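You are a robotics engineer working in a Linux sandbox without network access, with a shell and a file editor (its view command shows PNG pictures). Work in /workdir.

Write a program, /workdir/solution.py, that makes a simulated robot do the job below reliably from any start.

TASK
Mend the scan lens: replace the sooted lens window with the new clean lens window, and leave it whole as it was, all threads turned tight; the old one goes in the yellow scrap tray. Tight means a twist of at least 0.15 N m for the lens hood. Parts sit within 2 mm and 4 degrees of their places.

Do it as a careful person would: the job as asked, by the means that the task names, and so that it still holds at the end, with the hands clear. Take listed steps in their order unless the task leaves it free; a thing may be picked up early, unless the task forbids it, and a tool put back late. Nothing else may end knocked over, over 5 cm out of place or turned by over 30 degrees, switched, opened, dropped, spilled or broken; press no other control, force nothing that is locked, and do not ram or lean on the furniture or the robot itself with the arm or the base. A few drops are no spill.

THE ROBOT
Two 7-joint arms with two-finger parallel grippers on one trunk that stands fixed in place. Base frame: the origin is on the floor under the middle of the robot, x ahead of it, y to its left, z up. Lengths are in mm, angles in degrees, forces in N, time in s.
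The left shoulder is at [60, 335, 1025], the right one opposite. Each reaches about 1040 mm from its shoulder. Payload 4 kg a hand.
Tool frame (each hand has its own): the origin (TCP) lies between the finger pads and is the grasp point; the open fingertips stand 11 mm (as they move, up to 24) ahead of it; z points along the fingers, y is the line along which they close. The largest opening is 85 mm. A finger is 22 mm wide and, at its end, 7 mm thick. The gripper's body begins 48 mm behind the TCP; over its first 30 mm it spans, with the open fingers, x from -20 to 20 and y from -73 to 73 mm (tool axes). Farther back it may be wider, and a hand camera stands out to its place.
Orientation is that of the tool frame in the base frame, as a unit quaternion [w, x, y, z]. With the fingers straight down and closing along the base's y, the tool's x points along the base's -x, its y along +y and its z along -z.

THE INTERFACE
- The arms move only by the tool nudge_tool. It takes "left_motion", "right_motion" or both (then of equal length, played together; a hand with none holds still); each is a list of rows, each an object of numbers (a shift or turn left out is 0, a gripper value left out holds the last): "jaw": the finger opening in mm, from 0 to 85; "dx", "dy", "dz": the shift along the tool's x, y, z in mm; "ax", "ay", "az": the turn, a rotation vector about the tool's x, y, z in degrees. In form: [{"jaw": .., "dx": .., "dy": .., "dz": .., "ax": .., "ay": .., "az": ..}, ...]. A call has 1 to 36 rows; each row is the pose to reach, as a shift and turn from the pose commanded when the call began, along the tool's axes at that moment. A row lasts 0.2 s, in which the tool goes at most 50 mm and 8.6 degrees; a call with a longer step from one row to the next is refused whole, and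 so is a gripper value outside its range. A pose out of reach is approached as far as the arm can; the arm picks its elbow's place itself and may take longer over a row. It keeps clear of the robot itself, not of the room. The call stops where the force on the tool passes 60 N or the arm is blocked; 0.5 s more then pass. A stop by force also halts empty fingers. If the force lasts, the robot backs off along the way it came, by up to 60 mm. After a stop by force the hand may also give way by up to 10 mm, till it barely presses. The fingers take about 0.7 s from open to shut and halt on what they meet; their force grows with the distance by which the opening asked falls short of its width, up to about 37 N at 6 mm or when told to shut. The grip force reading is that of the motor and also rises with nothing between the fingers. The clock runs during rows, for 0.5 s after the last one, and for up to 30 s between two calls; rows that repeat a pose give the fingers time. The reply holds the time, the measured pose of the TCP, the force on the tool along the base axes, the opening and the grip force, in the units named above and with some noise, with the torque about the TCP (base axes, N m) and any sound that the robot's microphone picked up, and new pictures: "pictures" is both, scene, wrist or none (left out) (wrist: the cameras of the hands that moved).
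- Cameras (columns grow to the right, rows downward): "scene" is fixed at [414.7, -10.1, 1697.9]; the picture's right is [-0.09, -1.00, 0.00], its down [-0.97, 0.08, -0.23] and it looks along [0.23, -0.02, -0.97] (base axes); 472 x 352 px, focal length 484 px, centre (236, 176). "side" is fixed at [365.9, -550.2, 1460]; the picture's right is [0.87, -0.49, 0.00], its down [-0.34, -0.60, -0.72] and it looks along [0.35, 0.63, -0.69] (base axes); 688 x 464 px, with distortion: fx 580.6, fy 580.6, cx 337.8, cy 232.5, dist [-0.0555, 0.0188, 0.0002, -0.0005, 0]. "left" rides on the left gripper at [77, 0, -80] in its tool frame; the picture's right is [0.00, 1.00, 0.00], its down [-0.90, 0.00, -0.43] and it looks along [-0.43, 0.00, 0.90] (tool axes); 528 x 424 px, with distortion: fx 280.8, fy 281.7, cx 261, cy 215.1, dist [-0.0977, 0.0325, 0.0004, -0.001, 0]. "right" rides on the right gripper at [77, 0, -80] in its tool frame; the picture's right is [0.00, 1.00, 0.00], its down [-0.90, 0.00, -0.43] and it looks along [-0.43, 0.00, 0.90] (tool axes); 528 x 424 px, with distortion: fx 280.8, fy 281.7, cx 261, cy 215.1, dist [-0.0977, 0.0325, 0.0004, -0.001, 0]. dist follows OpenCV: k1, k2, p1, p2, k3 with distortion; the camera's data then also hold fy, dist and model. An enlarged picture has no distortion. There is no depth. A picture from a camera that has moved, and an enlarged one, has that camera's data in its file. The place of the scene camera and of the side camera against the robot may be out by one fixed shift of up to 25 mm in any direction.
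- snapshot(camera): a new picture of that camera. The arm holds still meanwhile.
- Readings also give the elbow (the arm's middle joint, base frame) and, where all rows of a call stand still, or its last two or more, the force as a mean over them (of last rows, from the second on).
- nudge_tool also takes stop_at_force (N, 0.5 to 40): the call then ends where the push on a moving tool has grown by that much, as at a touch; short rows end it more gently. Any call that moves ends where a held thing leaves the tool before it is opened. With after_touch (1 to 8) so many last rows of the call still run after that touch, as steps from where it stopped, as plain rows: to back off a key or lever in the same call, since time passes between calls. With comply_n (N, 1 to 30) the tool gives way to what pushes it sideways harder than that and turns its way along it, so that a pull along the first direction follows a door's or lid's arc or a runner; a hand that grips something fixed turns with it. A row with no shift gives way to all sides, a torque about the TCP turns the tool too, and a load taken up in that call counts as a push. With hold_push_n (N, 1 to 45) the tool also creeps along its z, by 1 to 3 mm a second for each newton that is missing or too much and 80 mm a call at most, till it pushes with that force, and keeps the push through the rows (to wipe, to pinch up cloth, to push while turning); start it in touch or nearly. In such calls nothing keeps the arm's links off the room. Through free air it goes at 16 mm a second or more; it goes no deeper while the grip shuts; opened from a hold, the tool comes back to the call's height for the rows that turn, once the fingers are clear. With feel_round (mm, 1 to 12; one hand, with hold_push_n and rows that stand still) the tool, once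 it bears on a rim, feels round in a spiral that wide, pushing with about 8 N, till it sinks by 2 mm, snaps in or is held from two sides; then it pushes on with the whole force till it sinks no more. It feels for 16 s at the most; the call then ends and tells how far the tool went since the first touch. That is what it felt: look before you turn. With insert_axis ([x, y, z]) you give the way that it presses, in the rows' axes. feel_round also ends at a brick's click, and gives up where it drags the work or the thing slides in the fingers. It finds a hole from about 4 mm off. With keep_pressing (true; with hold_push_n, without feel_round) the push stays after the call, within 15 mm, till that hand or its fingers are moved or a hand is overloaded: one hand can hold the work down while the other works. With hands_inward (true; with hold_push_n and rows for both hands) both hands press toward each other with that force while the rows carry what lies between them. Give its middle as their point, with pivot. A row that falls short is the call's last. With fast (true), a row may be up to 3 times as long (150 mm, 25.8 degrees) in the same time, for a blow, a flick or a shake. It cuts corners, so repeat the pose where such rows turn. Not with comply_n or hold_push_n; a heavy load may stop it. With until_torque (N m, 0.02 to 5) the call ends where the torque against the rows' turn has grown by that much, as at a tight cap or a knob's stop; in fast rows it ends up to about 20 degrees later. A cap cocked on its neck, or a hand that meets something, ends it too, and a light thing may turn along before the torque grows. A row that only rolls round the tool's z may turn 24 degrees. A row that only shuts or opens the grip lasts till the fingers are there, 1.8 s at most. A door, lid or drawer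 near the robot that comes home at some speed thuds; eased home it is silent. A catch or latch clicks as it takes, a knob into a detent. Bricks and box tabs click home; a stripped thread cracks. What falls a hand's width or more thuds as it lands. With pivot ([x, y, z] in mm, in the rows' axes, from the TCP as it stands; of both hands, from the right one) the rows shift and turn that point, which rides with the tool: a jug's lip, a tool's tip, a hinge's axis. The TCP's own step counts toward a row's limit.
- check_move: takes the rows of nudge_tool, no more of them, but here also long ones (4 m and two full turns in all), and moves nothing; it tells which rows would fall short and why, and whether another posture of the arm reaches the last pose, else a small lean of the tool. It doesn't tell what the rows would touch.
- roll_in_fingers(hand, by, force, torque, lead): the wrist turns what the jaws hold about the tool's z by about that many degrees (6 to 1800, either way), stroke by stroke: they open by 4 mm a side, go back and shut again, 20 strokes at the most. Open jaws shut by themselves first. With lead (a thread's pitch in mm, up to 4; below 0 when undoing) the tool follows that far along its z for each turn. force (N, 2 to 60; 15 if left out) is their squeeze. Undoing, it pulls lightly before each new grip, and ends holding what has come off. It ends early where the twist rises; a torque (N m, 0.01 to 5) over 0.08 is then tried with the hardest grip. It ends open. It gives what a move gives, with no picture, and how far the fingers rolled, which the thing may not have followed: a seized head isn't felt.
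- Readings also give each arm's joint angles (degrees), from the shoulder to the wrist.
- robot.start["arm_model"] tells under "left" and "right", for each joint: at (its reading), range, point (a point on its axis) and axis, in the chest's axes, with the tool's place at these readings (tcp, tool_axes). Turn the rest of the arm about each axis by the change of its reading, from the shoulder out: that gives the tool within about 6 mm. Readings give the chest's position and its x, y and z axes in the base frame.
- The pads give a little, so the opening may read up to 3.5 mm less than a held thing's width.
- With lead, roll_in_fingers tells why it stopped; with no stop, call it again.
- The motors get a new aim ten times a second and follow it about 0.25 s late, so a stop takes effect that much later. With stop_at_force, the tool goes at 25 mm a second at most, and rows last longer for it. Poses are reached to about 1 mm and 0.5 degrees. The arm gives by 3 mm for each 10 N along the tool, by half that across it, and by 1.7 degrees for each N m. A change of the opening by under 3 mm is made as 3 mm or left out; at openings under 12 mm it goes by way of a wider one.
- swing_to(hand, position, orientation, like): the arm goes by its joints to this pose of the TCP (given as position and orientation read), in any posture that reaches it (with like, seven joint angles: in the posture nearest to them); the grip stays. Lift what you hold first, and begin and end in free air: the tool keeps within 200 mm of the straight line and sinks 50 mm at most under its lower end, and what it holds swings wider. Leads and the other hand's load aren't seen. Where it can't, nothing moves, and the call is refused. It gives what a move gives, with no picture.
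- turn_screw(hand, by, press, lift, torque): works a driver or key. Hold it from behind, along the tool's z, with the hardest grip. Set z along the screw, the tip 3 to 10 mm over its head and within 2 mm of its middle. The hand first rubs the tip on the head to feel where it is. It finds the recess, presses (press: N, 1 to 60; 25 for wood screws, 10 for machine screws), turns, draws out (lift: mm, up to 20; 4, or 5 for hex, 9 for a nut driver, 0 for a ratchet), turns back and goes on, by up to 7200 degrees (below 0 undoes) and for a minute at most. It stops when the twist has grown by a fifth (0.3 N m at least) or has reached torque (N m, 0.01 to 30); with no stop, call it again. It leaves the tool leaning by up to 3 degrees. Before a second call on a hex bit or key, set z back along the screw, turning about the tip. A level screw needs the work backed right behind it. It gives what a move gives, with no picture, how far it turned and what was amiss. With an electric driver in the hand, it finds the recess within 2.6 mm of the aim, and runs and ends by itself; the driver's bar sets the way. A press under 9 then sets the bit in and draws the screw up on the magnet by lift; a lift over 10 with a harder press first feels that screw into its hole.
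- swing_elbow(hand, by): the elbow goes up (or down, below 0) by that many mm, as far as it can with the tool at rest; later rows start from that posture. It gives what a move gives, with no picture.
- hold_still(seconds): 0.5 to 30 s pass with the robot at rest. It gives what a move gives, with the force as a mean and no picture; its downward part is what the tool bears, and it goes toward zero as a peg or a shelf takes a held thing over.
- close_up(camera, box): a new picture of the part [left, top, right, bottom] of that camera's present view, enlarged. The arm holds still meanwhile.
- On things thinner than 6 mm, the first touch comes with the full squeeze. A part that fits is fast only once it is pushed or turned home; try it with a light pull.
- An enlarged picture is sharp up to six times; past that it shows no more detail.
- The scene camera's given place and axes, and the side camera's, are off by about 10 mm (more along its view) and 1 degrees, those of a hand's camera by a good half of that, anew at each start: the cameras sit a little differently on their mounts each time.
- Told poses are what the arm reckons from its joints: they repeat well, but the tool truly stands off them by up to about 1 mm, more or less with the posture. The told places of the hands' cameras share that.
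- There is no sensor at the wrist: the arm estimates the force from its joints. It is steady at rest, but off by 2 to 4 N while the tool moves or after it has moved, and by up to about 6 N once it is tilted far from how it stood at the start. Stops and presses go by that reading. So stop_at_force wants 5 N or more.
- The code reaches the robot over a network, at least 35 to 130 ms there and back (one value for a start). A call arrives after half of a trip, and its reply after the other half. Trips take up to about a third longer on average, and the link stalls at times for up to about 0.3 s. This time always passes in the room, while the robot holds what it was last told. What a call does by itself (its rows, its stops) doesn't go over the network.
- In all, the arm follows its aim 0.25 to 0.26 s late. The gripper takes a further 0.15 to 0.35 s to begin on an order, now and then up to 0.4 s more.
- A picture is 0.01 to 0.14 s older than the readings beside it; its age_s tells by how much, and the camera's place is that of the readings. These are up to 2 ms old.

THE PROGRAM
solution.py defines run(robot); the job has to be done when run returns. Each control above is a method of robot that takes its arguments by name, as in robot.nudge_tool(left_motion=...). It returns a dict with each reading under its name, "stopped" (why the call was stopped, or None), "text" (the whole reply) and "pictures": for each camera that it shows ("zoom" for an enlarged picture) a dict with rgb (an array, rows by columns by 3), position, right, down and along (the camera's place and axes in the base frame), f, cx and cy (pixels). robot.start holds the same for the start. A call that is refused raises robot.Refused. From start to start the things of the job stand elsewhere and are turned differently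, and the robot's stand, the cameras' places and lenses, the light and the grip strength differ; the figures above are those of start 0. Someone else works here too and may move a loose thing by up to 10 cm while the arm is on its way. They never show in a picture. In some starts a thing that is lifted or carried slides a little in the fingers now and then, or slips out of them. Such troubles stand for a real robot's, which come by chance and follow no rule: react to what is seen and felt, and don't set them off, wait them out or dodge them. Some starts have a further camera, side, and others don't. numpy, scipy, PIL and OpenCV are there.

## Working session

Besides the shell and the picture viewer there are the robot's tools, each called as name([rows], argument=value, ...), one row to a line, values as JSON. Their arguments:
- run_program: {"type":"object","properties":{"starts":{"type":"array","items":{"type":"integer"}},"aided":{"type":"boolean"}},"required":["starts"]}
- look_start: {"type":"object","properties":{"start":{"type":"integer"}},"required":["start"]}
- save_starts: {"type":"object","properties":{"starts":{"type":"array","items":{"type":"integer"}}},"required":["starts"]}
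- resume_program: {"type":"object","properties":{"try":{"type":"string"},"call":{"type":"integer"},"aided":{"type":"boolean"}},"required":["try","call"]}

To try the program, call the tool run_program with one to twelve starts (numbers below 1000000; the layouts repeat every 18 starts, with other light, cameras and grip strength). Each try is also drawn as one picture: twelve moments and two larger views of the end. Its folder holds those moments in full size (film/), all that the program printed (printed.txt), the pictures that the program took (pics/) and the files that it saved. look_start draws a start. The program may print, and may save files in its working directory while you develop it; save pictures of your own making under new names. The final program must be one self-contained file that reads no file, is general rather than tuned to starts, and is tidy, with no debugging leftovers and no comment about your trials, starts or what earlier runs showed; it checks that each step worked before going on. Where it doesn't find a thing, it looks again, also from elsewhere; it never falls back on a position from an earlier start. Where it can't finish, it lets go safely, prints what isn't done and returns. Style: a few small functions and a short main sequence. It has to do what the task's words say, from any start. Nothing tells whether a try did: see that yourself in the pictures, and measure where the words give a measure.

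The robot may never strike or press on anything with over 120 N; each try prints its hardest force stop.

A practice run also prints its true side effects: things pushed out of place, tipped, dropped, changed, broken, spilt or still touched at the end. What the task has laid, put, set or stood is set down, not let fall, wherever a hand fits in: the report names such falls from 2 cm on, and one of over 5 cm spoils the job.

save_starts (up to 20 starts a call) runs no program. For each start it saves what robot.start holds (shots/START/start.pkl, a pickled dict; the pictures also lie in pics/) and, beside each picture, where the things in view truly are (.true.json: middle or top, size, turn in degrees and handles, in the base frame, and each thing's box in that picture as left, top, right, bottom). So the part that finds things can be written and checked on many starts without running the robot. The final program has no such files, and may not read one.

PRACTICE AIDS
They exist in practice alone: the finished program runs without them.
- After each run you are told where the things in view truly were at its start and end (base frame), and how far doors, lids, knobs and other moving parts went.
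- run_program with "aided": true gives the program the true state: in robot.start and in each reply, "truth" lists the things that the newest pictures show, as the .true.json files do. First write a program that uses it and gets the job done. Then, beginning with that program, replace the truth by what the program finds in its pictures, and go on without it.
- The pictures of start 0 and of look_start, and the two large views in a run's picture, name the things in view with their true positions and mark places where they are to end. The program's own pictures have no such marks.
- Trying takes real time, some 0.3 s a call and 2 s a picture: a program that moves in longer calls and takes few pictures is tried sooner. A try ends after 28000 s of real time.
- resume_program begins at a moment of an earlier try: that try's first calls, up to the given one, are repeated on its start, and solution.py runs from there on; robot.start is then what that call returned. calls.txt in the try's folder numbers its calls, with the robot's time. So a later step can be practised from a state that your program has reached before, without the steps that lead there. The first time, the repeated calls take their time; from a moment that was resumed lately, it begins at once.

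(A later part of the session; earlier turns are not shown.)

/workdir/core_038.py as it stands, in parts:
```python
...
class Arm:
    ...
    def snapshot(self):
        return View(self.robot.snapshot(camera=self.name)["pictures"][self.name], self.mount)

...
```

run_program(starts=[112,113,114,115,116,117,118,119,120,121,122,123])

```text
start 112: the program ran to its end; ended at 567 s after 238 calls; force stops 0; side effects: none; picture: runs/038_start112/film.png
truly, at the start (base frame, mm): scan lens middle [655.0, 85.0, 770.0], turned -43.0 degrees; clean lens window middle [731.0, -96.0, 753.0], turned -126.0 degrees; window collar middle [655.0, 85.0, 808.0], turned -43.0 degrees; lens hood middle [655.0, 85.0, 806.0], turned -43.0 degrees; sooted lens window middle [655.0, 85.0, 803.0], turned -43.0 degrees; lens scrap top [723.0, 308.0, 744.0], turned -65.0 degrees; yellow scrap tray middle [723.0, 308.0, 753.0], turned -65.0 degrees; lens parts board middle [689.0, -173.0, 743.0], turned -86.0 degrees; scan lens leaflet middle [919.0, -91.0, 873.0], turned -90.0 degrees; grey spacer middle [888.0, 233.0, 748.0], turned -90.0 degrees
truly, at the end (base frame, mm): scan lens middle [653.0, 85.0, 770.0], turned -39.0 degrees; clean lens window middle [653.0, 84.0, 803.0], turned -167.0 degrees; window collar middle [653.0, 84.0, 808.0], turned -52.0 degrees; lens hood middle [653.0, 85.0, 805.0], turned -49.0 degrees; sooted lens window middle [717.0, 302.0, 751.0], turned -15.0 degrees; lens scrap top [723.0, 308.0, 744.0], turned -65.0 degrees; yellow scrap tray middle [723.0, 308.0, 753.0], turned -65.0 degrees
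The scan lens is mended and the sooted window lies in the scrap tray.

start 113: the program ran to its end; ended at 568 s after 251 calls; force stops 0; side effects: none; picture: runs/038_start113/film.png
truly, at the start (base frame, mm): scan lens middle [615.0, -12.0, 770.0], turned -84.0 degrees; clean lens window middle [711.0, -173.0, 753.0], turned 157.0 degrees; window collar middle [615.0, -12.0, 808.0], turned -84.0 degrees; lens hood middle [615.0, -12.0, 806.0], turned -84.0 degrees; sooted lens window middle [615.0, -12.0, 803.0], turned -84.0 degrees; lens scrap top [634.0, 254.0, 744.0], turned -78.0 degrees; lens parts board middle [645.0, -198.0, 743.0], turned -93.0 degrees; yellow scrap tray middle [634.0, 254.0, 753.0], turned -78.0 degrees
truly, at the end (base frame, mm): scan lens middle [615.0, -13.0, 770.0], turned -85.0 degrees; clean lens window middle [614.0, -13.0, 803.0], turned 164.0 degrees; window collar middle [614.0, -13.0, 808.0], turned -93.0 degrees; lens hood middle [615.0, -13.0, 805.0], turned 54.0 degrees; sooted lens window middle [633.0, 252.0, 751.0], turned -60.0 degrees; lens scrap top [634.0, 254.0, 744.0], turned -78.0 degrees; yellow scrap tray middle [634.0, 254.0, 753.0], turned -78.0 degrees; lens parts board middle [645.0, -198.0, 743.0], turned -93.0 degrees
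truly, parts that move: amber laser shield slides from 0 (shut) to 165 (open) mm: 165 at the start, 165 to 165 on the way, 165 at the end
Setback: the window collar is not where it was
The scan lens is mended and the sooted window lies in the scrap tray.

start 114: the program ran to its end; ended at 527 s after 227 calls; force stops 0; side effects: none; picture: runs/038_start114/film.png
truly, at the start (base frame, mm): scan lens middle [617.0, 45.0, 770.0], turned -61.0 degrees; clean lens window middle [574.0, -217.0, 753.0], turned 155.0 degrees; window collar middle [617.0, 45.0, 808.0], turned -61.0 degrees; lens hood middle [617.0, 45.0, 806.0], turned -61.0 degrees; sooted lens window middle [617.0, 45.0, 803.0], turned -61.0 degrees; lens scrap top [645.0, 273.0, 744.0], turned -108.0 degrees; yellow scrap tray middle [645.0, 273.0, 753.0], turned -108.0 degrees; grey spacer middle [838.0, 233.0, 748.0], turned -90.0 degrees; lens parts board middle [645.0, -167.0, 743.0], turned -71.0 degrees; metal card middle [869.0, 191.0, 743.0], turned -90.0 degrees; metal card middle [868.0, 190.0, 740.0], turned -90.0 degrees
truly, at the end (base frame, mm): scan lens middle [617.0, 45.0, 770.0], turned -63.0 degrees; clean lens window middle [617.0, 44.0, 803.0], turned 169.0 degrees; window collar middle [617.0, 44.0, 808.0], turned -74.0 degrees; lens hood middle [617.0, 45.0, 805.0], turned 120.0 degrees; sooted lens window middle [642.0, 270.0, 751.0], turned -39.0 degrees; lens scrap top [645.0, 273.0, 744.0], turned -108.0 degrees; yellow scrap tray middle [645.0, 273.0, 753.0], turned -108.0 degrees; lens parts board middle [645.0, -167.0, 743.0], turned -71.0 degrees
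The scan lens is mended and the sooted window lies in the scrap tray.

start 115: the program ran to its end; ended at 519 s after 233 calls; force stops 0; side effects: none; picture: runs/038_start115/film.png
truly, at the start (base frame, mm): scan lens middle [642.0, 41.0, 770.0], turned -100.0 degrees; clean lens window middle [584.0, -251.0, 753.0], turned 98.0 degrees; window collar middle [642.0, 41.0, 808.0], turned -100.0 degrees; lens hood middle [642.0, 41.0, 806.0], turned -100.0 degrees; sooted lens window middle [642.0, 41.0, 803.0], turned -100.0 degrees; lens scrap top [633.0, 252.0, 744.0], turned -65.0 degrees; yellow scrap tray middle [633.0, 252.0, 753.0], turned -65.0 degrees; lens parts board middle [646.0, -219.0, 743.0], turned -68.0 degrees; grey spacer middle [838.0, 183.0, 748.0], turned -90.0 degrees; scan lens leaflet middle [899.0, -153.0, 873.0], turned -89.0 degrees
truly, at the end (base frame, mm): scan lens middle [642.0, 41.0, 770.0], turned -96.0 degrees; clean lens window middle [642.0, 41.0, 803.0], turned 113.0 degrees; window collar middle [642.0, 40.0, 808.0], turned -108.0 degrees; lens hood middle [642.0, 41.0, 805.0], turned -114.0 degrees; sooted lens window middle [631.0, 251.0, 751.0], turned -76.0 degrees; lens scrap top [633.0, 252.0, 744.0], turned -65.0 degrees; yellow scrap tray middle [633.0, 252.0, 753.0], turned -65.0 degrees; lens parts board middle [646.0, -219.0, 743.0], turned -68.0 degrees
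The scan lens is mended and the sooted window lies in the scrap tray.

start 116: the program ran to its end; ended at 554 s after 257 calls; force stops 0; side effects: none; picture: runs/038_start116/film.png
truly, at the start (base frame, mm): scan lens middle [634.0, -58.0, 770.0], turned -78.0 degrees; clean lens window middle [675.0, -267.0, 753.0], turned -91.0 degrees; window collar middle [634.0, -58.0, 808.0], turned -78.0 degrees; lens hood middle [634.0, -58.0, 806.0], turned -78.0 degrees; sooted lens window middle [634.0, -58.0, 803.0], turned -78.0 degrees; lens scrap top [683.0, 205.0, 744.0], turned -99.0 degrees; yellow scrap tray middle [683.0, 205.0, 753.0], turned -99.0 degrees; lens parts board middle [655.0, -283.0, 743.0], turned -81.0 degrees
truly, at the end (base frame, mm): scan lens middle [633.0, -58.0, 770.0], turned -77.0 degrees; clean lens window middle [633.0, -58.0, 803.0], turned -82.0 degrees; window collar middle [633.0, -58.0, 808.0], turned -85.0 degrees; lens hood middle [633.0, -58.0, 805.0], turned -60.0 degrees; sooted lens window middle [680.0, 205.0, 751.0], turned -52.0 degrees; lens scrap top [683.0, 205.0, 744.0], turned -99.0 degrees; lens parts board middle [655.0, -283.0, 743.0], turned -81.0 degrees; yellow scrap tray middle [683.0, 205.0, 753.0], turned -99.0 degrees
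Setback: stopped in row 4 (right hand): the held thing left the tool
The scan lens is mended and the sooted window lies in the scrap tray.

start 117: the program ran to its end; ended at 629 s after 333 calls; force stops 0; side effects: none; picture: runs/038_start117/film.png
truly, at the start (base frame, mm): scan lens middle [649.0, 33.0, 770.0], turned -134.0 degrees; clean lens window middle [665.0, -180.0, 753.0], turned 131.0 degrees; window collar middle [649.0, 33.0, 808.0], turned -134.0 degrees; lens hood middle [649.0, 33.0, 806.0], turned -134.0 degrees; sooted lens window middle [649.0, 33.0, 803.0], turned -134.0 degrees; lens scrap top [686.0, 213.0, 744.0], turned -93.0 degrees; yellow scrap tray middle [686.0, 213.0, 753.0], turned -93.0 degrees; lens parts board middle [734.0, -184.0, 743.0], turned -91.0 degrees
truly, at the end (base frame, mm): scan lens middle [649.0, 34.0, 770.0], turned -135.0 degrees; clean lens window middle [649.0, 33.0, 803.0], turned 146.0 degrees; window collar middle [649.0, 34.0, 808.0], turned 153.0 degrees; lens hood middle [649.0, 34.0, 805.0], turned -161.0 degrees; sooted lens window middle [683.0, 212.0, 751.0], turned -123.0 degrees; lens scrap top [686.0, 213.0, 744.0], turned -93.0 degrees; yellow scrap tray middle [686.0, 213.0, 753.0], turned -93.0 degrees
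Setback: stopped in row 3 (left hand): the held thing left the tool
Setback: the fingers missed the window collar
Setback: the window collar did not go onto its seat
The scan lens is mended and the sooted window lies in the scrap tray.

start 118: the program ran to its end; ended at 536 s after 219 calls; force stops 0; side effects: none; picture: runs/038_start118/film.png
truly, at the start (base frame, mm): scan lens middle [665.0, 7.0, 770.0], turned -142.0 degrees; clean lens window middle [540.0, -95.0, 753.0], turned 74.0 degrees; window collar middle [665.0, 7.0, 808.0], turned -142.0 degrees; lens hood middle [665.0, 7.0, 806.0], turned -142.0 degrees; sooted lens window middle [665.0, 7.0, 803.0], turned -142.0 degrees; lens scrap top [810.0, 102.0, 744.0], turned -146.0 degrees; lens parts board middle [532.0, -192.0, 743.0], turned -148.0 degrees; scan lens leaflet middle [737.0, -316.0, 873.0], turned -134.0 degrees
truly, at the end (base frame, mm): scan lens middle [665.0, 7.0, 770.0], turned -142.0 degrees; clean lens window middle [665.0, 7.0, 803.0], turned 51.0 degrees; window collar middle [664.0, 7.0, 808.0], turned -137.0 degrees; lens hood middle [665.0, 7.0, 805.0], turned -162.0 degrees; sooted lens window middle [800.0, 102.0, 751.0], turned -135.0 degrees; lens scrap top [810.0, 102.0, 744.0], turned -146.0 degrees; lens parts board middle [532.0, -192.0, 743.0], turned -148.0 degrees; scan lens leaflet middle [737.0, -316.0, 873.0], turned -134.0 degrees; amber laser shield middle [846.0, -457.0, 1060.0], slid to 165.0 (shut 0.0, open 165.0); filter plug middle [516.0, -361.0, 628.0], turned -45.0 degrees
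truly, parts that move: amber laser shield slides from 0 (shut) to 165 (open) mm: 165 at the start, 165 to 165 on the way, 165 at the end
The scan lens is mended and the sooted window lies in the scrap tray.

start 119: the program ran to its end; ended at 550 s after 242 calls; force stops 0; side effects: none; picture: runs/038_start119/film.png
truly, at the start (base frame, mm): scan lens middle [647.0, -88.0, 770.0], turned -138.0 degrees; clean lens window middle [731.0, -263.0, 753.0], turned -14.0 degrees; window collar middle [647.0, -88.0, 808.0], turned -138.0 degrees; lens hood middle [647.0, -88.0, 806.0], turned -138.0 degrees; sooted lens window middle [647.0, -88.0, 803.0], turned -138.0 degrees; lens scrap top [670.0, 98.0, 744.0], turned -112.0 degrees; lens parts board middle [676.0, -293.0, 743.0], turned -83.0 degrees; yellow scrap tray middle [670.0, 98.0, 753.0], turned -112.0 degrees
truly, at the end (base frame, mm): scan lens middle [647.0, -88.0, 770.0], turned -139.0 degrees; clean lens window middle [647.0, -88.0, 803.0], turned 77.0 degrees; window collar middle [647.0, -87.0, 808.0], turned -162.0 degrees; lens hood middle [647.0, -88.0, 805.0], turned -122.0 degrees; sooted lens window middle [665.0, 98.0, 751.0], turned 93.0 degrees; lens scrap top [670.0, 98.0, 744.0], turned -112.0 degrees; lens parts board middle [676.0, -292.0, 743.0], turned -83.0 degrees
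The scan lens is mended and the sooted window lies in the scrap tray.

start 120: the program ran to its end; ended at 533 s after 223 calls; force stops 0; side effects: none; picture: runs/038_start120/film.png
truly, at the start (base frame, mm): scan lens middle [660.0, 23.0, 770.0], turned -81.0 degrees; clean lens window middle [690.0, -166.0, 753.0], turned -144.0 degrees; window collar middle [660.0, 23.0, 808.0], turned -81.0 degrees; lens hood middle [660.0, 23.0, 806.0], turned -81.0 degrees; sooted lens window middle [660.0, 23.0, 803.0], turned -81.0 degrees; lens scrap top [727.0, 231.0, 744.0], turned -119.0 degrees; lens parts board middle [713.0, -245.0, 743.0], turned -81.0 degrees
truly, at the end (base frame, mm): scan lens middle [659.0, 22.0, 770.0], turned -77.0 degrees; clean lens window middle [659.0, 22.0, 803.0], turned -138.0 degrees; window collar middle [659.0, 22.0, 808.0], turned -90.0 degrees; lens hood middle [659.0, 22.0, 805.0], turned 63.0 degrees; sooted lens window middle [726.0, 229.0, 751.0], turned -56.0 degrees; lens scrap top [727.0, 231.0, 744.0], turned -119.0 degrees; lens parts board middle [713.0, -245.0, 743.0], turned -81.0 degrees
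The scan lens is mended and the sooted window lies in the scrap tray.

start 121: the program ran to its end; ended at 646 s after 307 calls; force stops 0; side effects: none; picture: runs/038_start121/film.png
truly, at the start (base frame, mm): scan lens middle [614.0, -51.0, 770.0], turned -136.0 degrees; clean lens window middle [564.0, -261.0, 752.0], turned -26.0 degrees; window collar middle [614.0, -51.0, 808.0], turned -136.0 degrees; lens hood middle [614.0, -51.0, 806.0], turned -136.0 degrees; sooted lens window middle [614.0, -51.0, 803.0], turned -136.0 degrees; lens scrap top [676.0, 182.0, 744.0], turned -67.0 degrees; yellow scrap tray middle [676.0, 182.0, 753.0], turned -67.0 degrees; lens parts board middle [657.0, -263.0, 743.0], turned -98.0 degrees; grey spacer middle [838.0, 133.0, 748.0], turned -90.0 degrees; metal card middle [869.0, 91.0, 743.0], turned -90.0 degrees; metal card middle [868.0, 90.0, 740.0], turned -90.0 degrees
truly, at the end (base frame, mm): scan lens middle [613.0, -52.0, 770.0], turned -138.0 degrees; clean lens window middle [613.0, -52.0, 803.0], turned -19.0 degrees; window collar middle [613.0, -52.0, 808.0], turned -151.0 degrees; lens hood middle [613.0, -52.0, 805.0], turned -118.0 degrees; sooted lens window middle [673.0, 181.0, 751.0], turned -112.0 degrees; lens scrap top [676.0, 182.0, 744.0], turned -67.0 degrees; lens parts board middle [657.0, -263.0, 743.0], turned -98.0 degrees; yellow scrap tray middle [676.0, 182.0, 753.0], turned -67.0 degrees
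truly, parts that move: amber laser shield slides from 0 (shut) to 165 (open) mm: 165 at the start, 165 to 165 on the way, 165 at the end
Setback: the clean window sits askew or too deep in the fingers
Setback: the window collar did not go onto its seat
The scan lens is mended and the sooted window lies in the scrap tray.

start 122: the program ran to its end; ended at 555 s after 230 calls; force stops 0; side effects: none; picture: runs/038_start122/film.png
truly, at the start (base frame, mm): scan lens middle [612.0, -122.0, 770.0], turned -106.0 degrees; clean lens window middle [689.0, -361.0, 753.0], turned -114.0 degrees; window collar middle [612.0, -122.0, 808.0], turned -106.0 degrees; lens hood middle [612.0, -122.0, 806.0], turned -106.0 degrees; sooted lens window middle [612.0, -122.0, 803.0], turned -106.0 degrees; lens scrap top [611.0, 123.0, 744.0], turned -100.0 degrees; yellow scrap tray middle [611.0, 123.0, 753.0], turned -100.0 degrees; lens parts board middle [655.0, -337.0, 743.0], turned -91.0 degrees
truly, at the end (base frame, mm): scan lens middle [611.0, -121.0, 770.0], turned -106.0 degrees; clean lens window middle [611.0, -121.0, 803.0], turned -99.0 degrees; window collar middle [611.0, -121.0, 808.0], turned -118.0 degrees; lens hood middle [611.0, -121.0, 805.0], turned -65.0 degrees; sooted lens window middle [609.0, 123.0, 751.0], turned -87.0 degrees; lens scrap top [611.0, 123.0, 744.0], turned -100.0 degrees; lens parts board middle [655.0, -337.0, 743.0], turned -91.0 degrees; yellow scrap tray middle [611.0, 123.0, 753.0], turned -100.0 degrees
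The scan lens is mended and the sooted window lies in the scrap tray.

start 123: the program ran to its end; ended at 539 s after 225 calls; force stops 0; side effects: none; picture: runs/038_start123/film.png
truly, at the start (base frame, mm): scan lens middle [631.0, -82.0, 770.0], turned -118.0 degrees; clean lens window middle [618.0, -219.0, 753.0], turned -27.0 degrees; window collar middle [631.0, -82.0, 808.0], turned -118.0 degrees; lens hood middle [631.0, -82.0, 806.0], turned -118.0 degrees; sooted lens window middle [631.0, -82.0, 803.0], turned -118.0 degrees; lens scrap top [643.0, 125.0, 744.0], turned -130.0 degrees; yellow scrap tray middle [643.0, 125.0, 753.0], turned -130.0 degrees; lens parts board middle [671.0, -293.0, 743.0], turned -101.0 degrees; grey spacer middle [838.0, 133.0, 748.0], turned -90.0 degrees; metal card middle [869.0, 91.0, 743.0], turned -90.0 degrees; metal card middle [868.0, 90.0, 740.0], turned -90.0 degrees; grey spacer middle [897.0, 133.0, 748.0], turned -90.0 degrees
truly, at the end (base frame, mm): scan lens middle [630.0, -83.0, 770.0], turned -118.0 degrees; clean lens window middle [630.0, -83.0, 803.0], turned -26.0 degrees; window collar middle [630.0, -82.0, 808.0], turned -128.0 degrees; lens hood middle [630.0, -83.0, 805.0], turned -101.0 degrees; sooted lens window middle [642.0, 124.0, 751.0], turned -97.0 degrees; lens scrap top [643.0, 125.0, 744.0], turned -130.0 degrees; lens parts board middle [671.0, -293.0, 743.0], turned -101.0 degrees
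truly, parts that move: amber laser shield slides from 0 (shut) to 165 (open) mm: 165 at the start, 165 to 165 on the way, 165 at the end
The scan lens is mended and the sooted window lies in the scrap tray.
```

View /workdir/runs/038_start117/film.png

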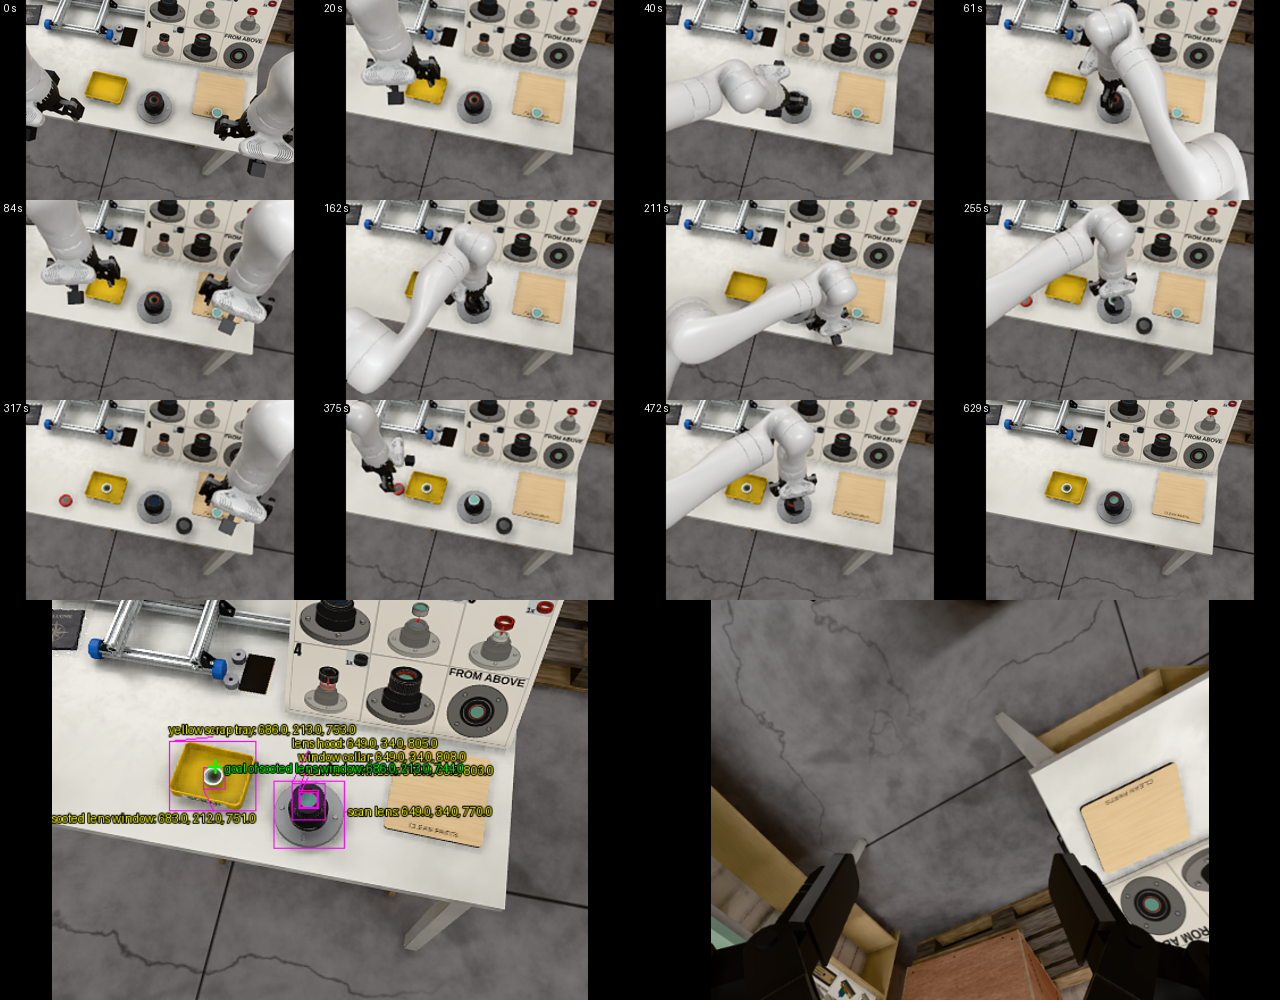

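run_program(starts=[124,125,126,127,128,129])

```text
start 124: the program ran to its end; ended at 533 s after 238 calls; force stops 0; side effects: none; picture: runs/039_start124/film.png
truly, at the start (base frame, mm): scan lens middle [738.0, 114.0, 770.0], turned -53.0 degrees; clean lens window middle [673.0, -75.0, 753.0], turned -176.0 degrees; window collar middle [738.0, 114.0, 808.0], turned -53.0 degrees; lens hood middle [738.0, 114.0, 806.0], turned -53.0 degrees; sooted lens window middle [738.0, 114.0, 803.0], turned -53.0 degrees; lens scrap top [700.0, 370.0, 744.0], turned -105.0 degrees; yellow scrap tray middle [700.0, 370.0, 753.0], turned -105.0 degrees; lens parts board middle [669.0, -141.0, 743.0], turned -81.0 degrees
truly, at the end (base frame, mm): scan lens middle [738.0, 114.0, 770.0], turned -57.0 degrees; clean lens window middle [738.0, 113.0, 803.0], turned 114.0 degrees; window collar middle [738.0, 113.0, 808.0], turned -68.0 degrees; lens hood middle [738.0, 114.0, 805.0], turned -118.0 degrees; sooted lens window middle [696.0, 365.0, 751.0], turned -32.0 degrees; lens scrap top [700.0, 370.0, 744.0], turned -105.0 degrees; yellow scrap tray middle [700.0, 370.0, 753.0], turned -105.0 degrees
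The scan lens is mended and the sooted window lies in the scrap tray.

start 125: the program ran to its end; ended at 527 s after 225 calls; force stops 0; side effects: none; picture: runs/039_start125/film.png
truly, at the start (base frame, mm): scan lens middle [615.0, -77.0, 770.0], turned -86.0 degrees; clean lens window middle [730.0, -256.0, 753.0], turned -86.0 degrees; window collar middle [615.0, -77.0, 808.0], turned -86.0 degrees; lens hood middle [615.0, -77.0, 806.0], turned -86.0 degrees; sooted lens window middle [615.0, -77.0, 803.0], turned -86.0 degrees; lens scrap top [585.0, 92.0, 744.0], turned -95.0 degrees; yellow scrap tray middle [585.0, 92.0, 753.0], turned -95.0 degrees; lens parts board middle [659.0, -318.0, 743.0], turned -81.0 degrees; grey spacer middle [838.0, 83.0, 748.0], turned -90.0 degrees; scan lens leaflet middle [890.0, -240.0, 873.0], turned -90.0 degrees; metal card middle [869.0, 41.0, 743.0], turned -90.0 degrees; metal card middle [869.0, 41.0, 742.0], turned -90.0 degrees; metal card middle [868.0, 40.0, 740.0], turned -90.0 degrees; grey spacer middle [897.0, 83.0, 748.0], turned -90.0 degrees
truly, at the end (base frame, mm): scan lens middle [614.0, -77.0, 770.0], turned -83.0 degrees; clean lens window middle [614.0, -77.0, 803.0], turned -77.0 degrees; window collar middle [614.0, -77.0, 808.0], turned -95.0 degrees; lens hood middle [614.0, -77.0, 805.0], turned -58.0 degrees; sooted lens window middle [583.0, 92.0, 751.0], turned -65.0 degrees; lens scrap top [585.0, 92.0, 744.0], turned -95.0 degrees; lens parts board middle [659.0, -318.0, 743.0], turned -81.0 degrees
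The scan lens is mended and the sooted window lies in the scrap tray.

start 126: the program ran to its end; ended at 555 s after 274 calls; force stops 0; side effects: none; picture: runs/039_start126/film.png
truly, at the start (base frame, mm): scan lens middle [659.0, 24.0, 770.0], turned -92.0 degrees; clean lens window middle [619.0, -230.0, 753.0], turned -103.0 degrees; window collar middle [659.0, 24.0, 808.0], turned -92.0 degrees; lens hood middle [659.0, 24.0, 806.0], turned -92.0 degrees; sooted lens window middle [659.0, 24.0, 803.0], turned -92.0 degrees; lens scrap top [653.0, 195.0, 744.0], turned -75.0 degrees; yellow scrap tray middle [653.0, 195.0, 753.0], turned -75.0 degrees; lens parts board middle [606.0, -238.0, 743.0], turned -90.0 degrees; scan lens leaflet middle [890.0, -140.0, 873.0], turned -90.0 degrees; grey spacer middle [838.0, 183.0, 748.0], turned -90.0 degrees
truly, at the end (base frame, mm): scan lens middle [658.0, 24.0, 770.0], turned -93.0 degrees; clean lens window middle [658.0, 24.0, 803.0], turned -91.0 degrees; window collar middle [658.0, 24.0, 808.0], turned -105.0 degrees; lens hood middle [658.0, 24.0, 805.0], turned -129.0 degrees; sooted lens window middle [652.0, 193.0, 751.0], turned -76.0 degrees; lens scrap top [654.0, 194.0, 744.0], turned -75.0 degrees; lens parts board middle [606.0, -238.0, 743.0], turned -90.0 degrees; yellow scrap tray middle [654.0, 194.0, 753.0], turned -75.0 degrees
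Setback: stopped in row 5 (left hand): the held thing left the tool
The scan lens is mended and the sooted window lies in the scrap tray.

start 127: the program ran to its end; ended at 540 s after 229 calls; force stops 0; side effects: none; picture: runs/039_start127/film.png
truly, at the start (base frame, mm): scan lens middle [660.0, -29.0, 770.0], turned -123.0 degrees; clean lens window middle [469.0, -143.0, 753.0], turned -96.0 degrees; window collar middle [660.0, -29.0, 808.0], turned -123.0 degrees; lens hood middle [660.0, -29.0, 806.0], turned -123.0 degrees; sooted lens window middle [660.0, -29.0, 803.0], turned -123.0 degrees; lens scrap top [840.0, 131.0, 744.0], turned -128.0 degrees; lens parts board middle [533.0, -148.0, 743.0], turned -133.0 degrees; scan lens leaflet middle [732.0, -300.0, 873.0], turned -133.0 degrees
truly, at the end (base frame, mm): scan lens middle [660.0, -29.0, 770.0], turned -122.0 degrees; clean lens window middle [660.0, -29.0, 803.0], turned -102.0 degrees; window collar middle [659.0, -29.0, 808.0], turned -132.0 degrees; lens hood middle [660.0, -29.0, 805.0], turned -104.0 degrees; sooted lens window middle [828.0, 132.0, 751.0], turned -108.0 degrees; lens scrap top [839.0, 132.0, 744.0], turned -128.0 degrees; scan lens leaflet middle [732.0, -300.0, 873.0], turned -133.0 degrees; lens parts board middle [533.0, -148.0, 743.0], turned -133.0 degrees; amber laser shield middle [846.0, -457.0, 1060.0], slid to 165.0 (shut 0.0, open 165.0); filter plug middle [516.0, -361.0, 628.0], turned -45.0 degrees
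truly, parts that move: amber laser shield slides from 0 (shut) to 165 (open) mm: 165 at the start, 165 to 165 on the way, 165 at the end
The scan lens is mended and the sooted window lies in the scrap tray.

start 128: the program ran to its end; ended at 722 s after 399 calls; force stops 0; side effects: none; picture: runs/039_start128/film.png
truly, at the start (base frame, mm): scan lens middle [626.0, 21.0, 770.0], turned -51.0 degrees; clean lens window middle [646.0, -177.0, 753.0], turned 98.0 degrees; window collar middle [626.0, 21.0, 808.0], turned -51.0 degrees; lens hood middle [626.0, 21.0, 806.0], turned -51.0 degrees; sooted lens window middle [626.0, 21.0, 803.0], turned -51.0 degrees; lens scrap top [637.0, 217.0, 744.0], turned -63.0 degrees; yellow scrap tray middle [637.0, 217.0, 753.0], turned -63.0 degrees; lens parts board middle [633.0, -196.0, 743.0], turned -87.0 degrees
truly, at the end (base frame, mm): scan lens middle [625.0, 21.0, 770.0], turned -50.0 degrees; clean lens window middle [624.0, 21.0, 803.0], turned 98.0 degrees; window collar middle [624.0, 21.0, 808.0], turned -63.0 degrees; lens hood middle [625.0, 21.0, 805.0], turned -70.0 degrees; sooted lens window middle [635.0, 213.0, 751.0], turned -119.0 degrees; lens scrap top [637.0, 217.0, 744.0], turned -63.0 degrees; yellow scrap tray middle [637.0, 217.0, 753.0], turned -63.0 degrees; lens parts board middle [633.0, -196.0, 743.0], turned -87.0 degrees
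Setback: stopped in row 7 (left hand): the held thing left the tool
Setback: stopped in row 4 (right hand): the held thing left the tool
Setback: stopped in row 1 (right hand): the held thing left the tool
Setback: stopped in row 4 (right hand): the held thing left the tool
Setback: the clean window sits askew or too deep in the fingers
The scan lens is mended and the sooted window lies in the scrap tray.

start 129: the program ran to its end; ended at 574 s after 267 calls; force stops 0; side effects: none; picture: runs/039_start129/film.png
truly, at the start (base frame, mm): scan lens middle [619.0, -6.0, 770.0], turned -95.0 degrees; clean lens window middle [660.0, -221.0, 753.0], turned 98.0 degrees; window collar middle [619.0, -6.0, 808.0], turned -95.0 degrees; lens hood middle [619.0, -6.0, 806.0], turned -95.0 degrees; sooted lens window middle [619.0, -6.0, 803.0], turned -95.0 degrees; lens scrap top [591.0, 214.0, 744.0], turned -98.0 degrees; lens parts board middle [640.0, -207.0, 743.0], turned -113.0 degrees; yellow scrap tray middle [591.0, 214.0, 753.0], turned -98.0 degrees; scan lens leaflet middle [890.0, -140.0, 873.0], turned -90.0 degrees; grey spacer middle [838.0, 183.0, 748.0], turned -90.0 degrees
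truly, at the end (base frame, mm): scan lens middle [618.0, -6.0, 770.0], turned -93.0 degrees; clean lens window middle [618.0, -6.0, 803.0], turned 109.0 degrees; window collar middle [618.0, -5.0, 808.0], turned -107.0 degrees; lens hood middle [618.0, -6.0, 805.0], turned -79.0 degrees; sooted lens window middle [591.0, 213.0, 751.0], turned -71.0 degrees; lens scrap top [591.0, 214.0, 744.0], turned -98.0 degrees; yellow scrap tray middle [591.0, 214.0, 753.0], turned -98.0 degrees; lens parts board middle [640.0, -207.0, 743.0], turned -113.0 degrees
truly, parts that move: amber laser shield slides from 0 (shut) to 165 (open) mm: 165 at the start, 165 to 165 on the way, 165 at the end
Setback: the fingers missed the clean window
The scan lens is mended and the sooted window lies in the scrap tray.
```

```bash
cd /workdir && cmp solution.py core_038.py && tail -n 6 runs/038_start112/calls.txt | cut -c1-150; tail -n 6 runs/039_start125/calls.txt | cut -c1-150; grep -il "fell\|fall\|thud" runs/038_*/*.txt runs/039_*/*.txt; cat > solution.py <<'E'
import numpy as np
def run(robot):
    s=robot.start
    h=min(('left','right'),key=lambda a:s[a+'_position'][2])
    last=[s]
    def mv(rows,**k):
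        r=robot.nudge_tool(**{h+'_motion':rows},**k); last[0]=r; return r
    def st():
        r=robot.snapshot(camera=h); t={x['name']:x for x in r['truth']}
        return f"hood-lens {(t['lens hood']['yaw']-t['scan lens']['yaw']+180)%360-180:.0f} lens {t['scan lens']['yaw']:.0f}"
    def to(z):
        for k in range(3):
            d=last[0][h+'_position'][2]-z
            if abs(d)<1 and k: break
            mv([{'dz':d*i/4} for i in range(1,5)])
    def steps(a,n): return np.array([mv([{'az':a}])[h+'_torque'][2] for _ in range(n)])
    mv([{'jaw':70}]); to(820)
    mv([{'az':-6*i} for i in range(1,8)])
    base=steps(4,6); print('open jaws Tz',base,st())
    mv([{'az':-6*i} for i in range(1,5)])
    mv([{'jaw':40}]); print('shut',st())
    t=steps(4,6); print('24 deg tighter, no press: Tz',t,'over open',round(t[1:].mean()-base[1:].mean(),2),st())
    mv([{'jaw':70}]); mv([{'dz':-40}])
E
```

```text
233 558.5 s nudge_tool
234 560.8 s nudge_tool
235 562.0 s nudge_tool
236 563.4 s nudge_tool
237 564.2 s nudge_tool
238 567.2 s nudge_tool
220 519.2 s nudge_tool
221 521.6 s nudge_tool
222 522.8 s nudge_tool
223 523.9 s nudge_tool
224 524.7 s nudge_tool
225 527.5 s nudge_tool
```

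resume_program(try="038_start112", call=236, aided=true)

```text
start 112: the program ran to its end; ended at 584 s after 22 calls; force stops 0; side effects: none; picture: runs/040_start112/film.png
truly, at the start (base frame, mm): scan lens middle [655.0, 85.0, 770.0], turned -43.0 degrees; clean lens window middle [731.0, -96.0, 753.0], turned -126.0 degrees; window collar middle [655.0, 85.0, 808.0], turned -43.0 degrees; lens hood middle [655.0, 85.0, 806.0], turned -43.0 degrees; sooted lens window middle [655.0, 85.0, 803.0], turned -43.0 degrees; lens scrap top [723.0, 308.0, 744.0], turned -65.0 degrees; yellow scrap tray middle [723.0, 308.0, 753.0], turned -65.0 degrees; lens parts board middle [689.0, -173.0, 743.0], turned -86.0 degrees; scan lens leaflet middle [919.0, -91.0, 873.0], turned -90.0 degrees; grey spacer middle [888.0, 233.0, 748.0], turned -90.0 degrees
truly, at the end (base frame, mm): scan lens middle [654.0, 84.0, 770.0], turned -48.0 degrees; clean lens window middle [654.0, 84.0, 803.0], turned -179.0 degrees; window collar middle [654.0, 84.0, 808.0], turned -65.0 degrees; lens hood middle [654.0, 84.0, 805.0], turned -65.0 degrees; sooted lens window middle [717.0, 302.0, 751.0], turned -15.0 degrees; lens scrap top [723.0, 308.0, 744.0], turned -65.0 degrees; yellow scrap tray middle [723.0, 308.0, 753.0], turned -65.0 degrees; lens parts board middle [689.0, -173.0, 743.0], turned -86.0 degrees; grey spacer middle [888.0, 233.0, 748.0], turned -90.0 degrees; metal card middle [919.0, 191.0, 743.0], turned -90.0 degrees; metal card middle [918.0, 190.0, 740.0], turned -90.0 degrees; scan lens leaflet middle [919.0, -91.0, 873.0], turned -90.0 degrees; grey spacer middle [947.0, 233.0, 748.0], turned -90.0 degrees
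open jaws Tz [ 0.09  0.07  0.11 -0.05 -0.02  0.  ] hood-lens -10 lens -39
shut hood-lens -10 lens -39
24 deg tighter, no press: Tz [0.15 0.51 0.54 0.46 0.48 0.42] over open 0.46 hood-lens -17 lens -48
```

resume_program(try="039_start125", call=223, aided=true)

```text
start 125: the program ran to its end; ended at 543 s after 22 calls; force stops 0; side effects: none; picture: runs/041_start125/film.png
truly, at the start (base frame, mm): scan lens middle [615.0, -77.0, 770.0], turned -86.0 degrees; clean lens window middle [730.0, -256.0, 753.0], turned -86.0 degrees; window collar middle [615.0, -77.0, 808.0], turned -86.0 degrees; lens hood middle [615.0, -77.0, 806.0], turned -86.0 degrees; sooted lens window middle [615.0, -77.0, 803.0], turned -86.0 degrees; lens scrap top [585.0, 92.0, 744.0], turned -95.0 degrees; yellow scrap tray middle [585.0, 92.0, 753.0], turned -95.0 degrees; lens parts board middle [659.0, -318.0, 743.0], turned -81.0 degrees; grey spacer middle [838.0, 83.0, 748.0], turned -90.0 degrees; scan lens leaflet middle [890.0, -240.0, 873.0], turned -90.0 degrees; metal card middle [869.0, 41.0, 743.0], turned -90.0 degrees; metal card middle [869.0, 41.0, 742.0], turned -90.0 degrees; metal card middle [868.0, 40.0, 740.0], turned -90.0 degrees; grey spacer middle [897.0, 83.0, 748.0], turned -90.0 degrees
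truly, at the end (base frame, mm): scan lens middle [614.0, -77.0, 770.0], turned -92.0 degrees; clean lens window middle [613.0, -77.0, 803.0], turned -88.0 degrees; window collar middle [614.0, -77.0, 808.0], turned -108.0 degrees; lens hood middle [614.0, -77.0, 805.0], turned -71.0 degrees; sooted lens window middle [583.0, 92.0, 751.0], turned -65.0 degrees; lens scrap top [585.0, 92.0, 744.0], turned -95.0 degrees; yellow scrap tray middle [585.0, 92.0, 753.0], turned -95.0 degrees; lens parts board middle [659.0, -318.0, 743.0], turned -81.0 degrees; grey spacer middle [838.0, 83.0, 748.0], turned -90.0 degrees; metal card middle [869.0, 41.0, 743.0], turned -90.0 degrees; metal card middle [868.0, 40.0, 740.0], turned -90.0 degrees; metal card middle [869.0, 41.0, 742.0], turned -90.0 degrees; metal card middle [869.0, 41.0, 741.0], turned -91.0 degrees; scan lens leaflet middle [890.0, -240.0, 873.0], turned -90.0 degrees; grey spacer middle [897.0, 83.0, 748.0], turned -90.0 degrees
truly, parts that move: amber laser shield slides from 0 (shut) to 165 (open) mm: 165 at the start, 165 to 165 on the way, 165 at the end
open jaws Tz [ 0.16  0.08 -0.03  0.08  0.18  0.12] hood-lens 25 lens -83
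shut hood-lens 25 lens -83
24 deg tighter, no press: Tz [0.69 0.47 0.31 0.27 0.5  0.17] over open 0.26 hood-lens 21 lens -92
```

```bash
cd /workdir && cp core_038.py solution.py && cmp solution.py core.py && echo restored; grep -n "open(\|pickle\|truth\|print(\|start [0-9]\|trial" solution.py; grep -h Setback runs/038_*/printed.txt runs/039_*/printed.txt | sed 's/row [0-9]* ([a-z]* hand)//' | sort | uniq -c
```

```text
restored
884:            print("Setback:", setback)
897:        print("The scan lens is mended and the sooted window lies in the scrap tray.")
900:        print(f"Stopped, as {trouble}. Not done: {', '.join(undone)}.")
      7 Setback: stopped in : the held thing left the tool
      2 Setback: the clean window sits askew or too deep in the fingers
      1 Setback: the fingers missed the clean window
      1 Setback: the fingers missed the window collar
      2 Setback: the window collar did not go onto its seat
      1 Setback: the window collar is not where it was
```

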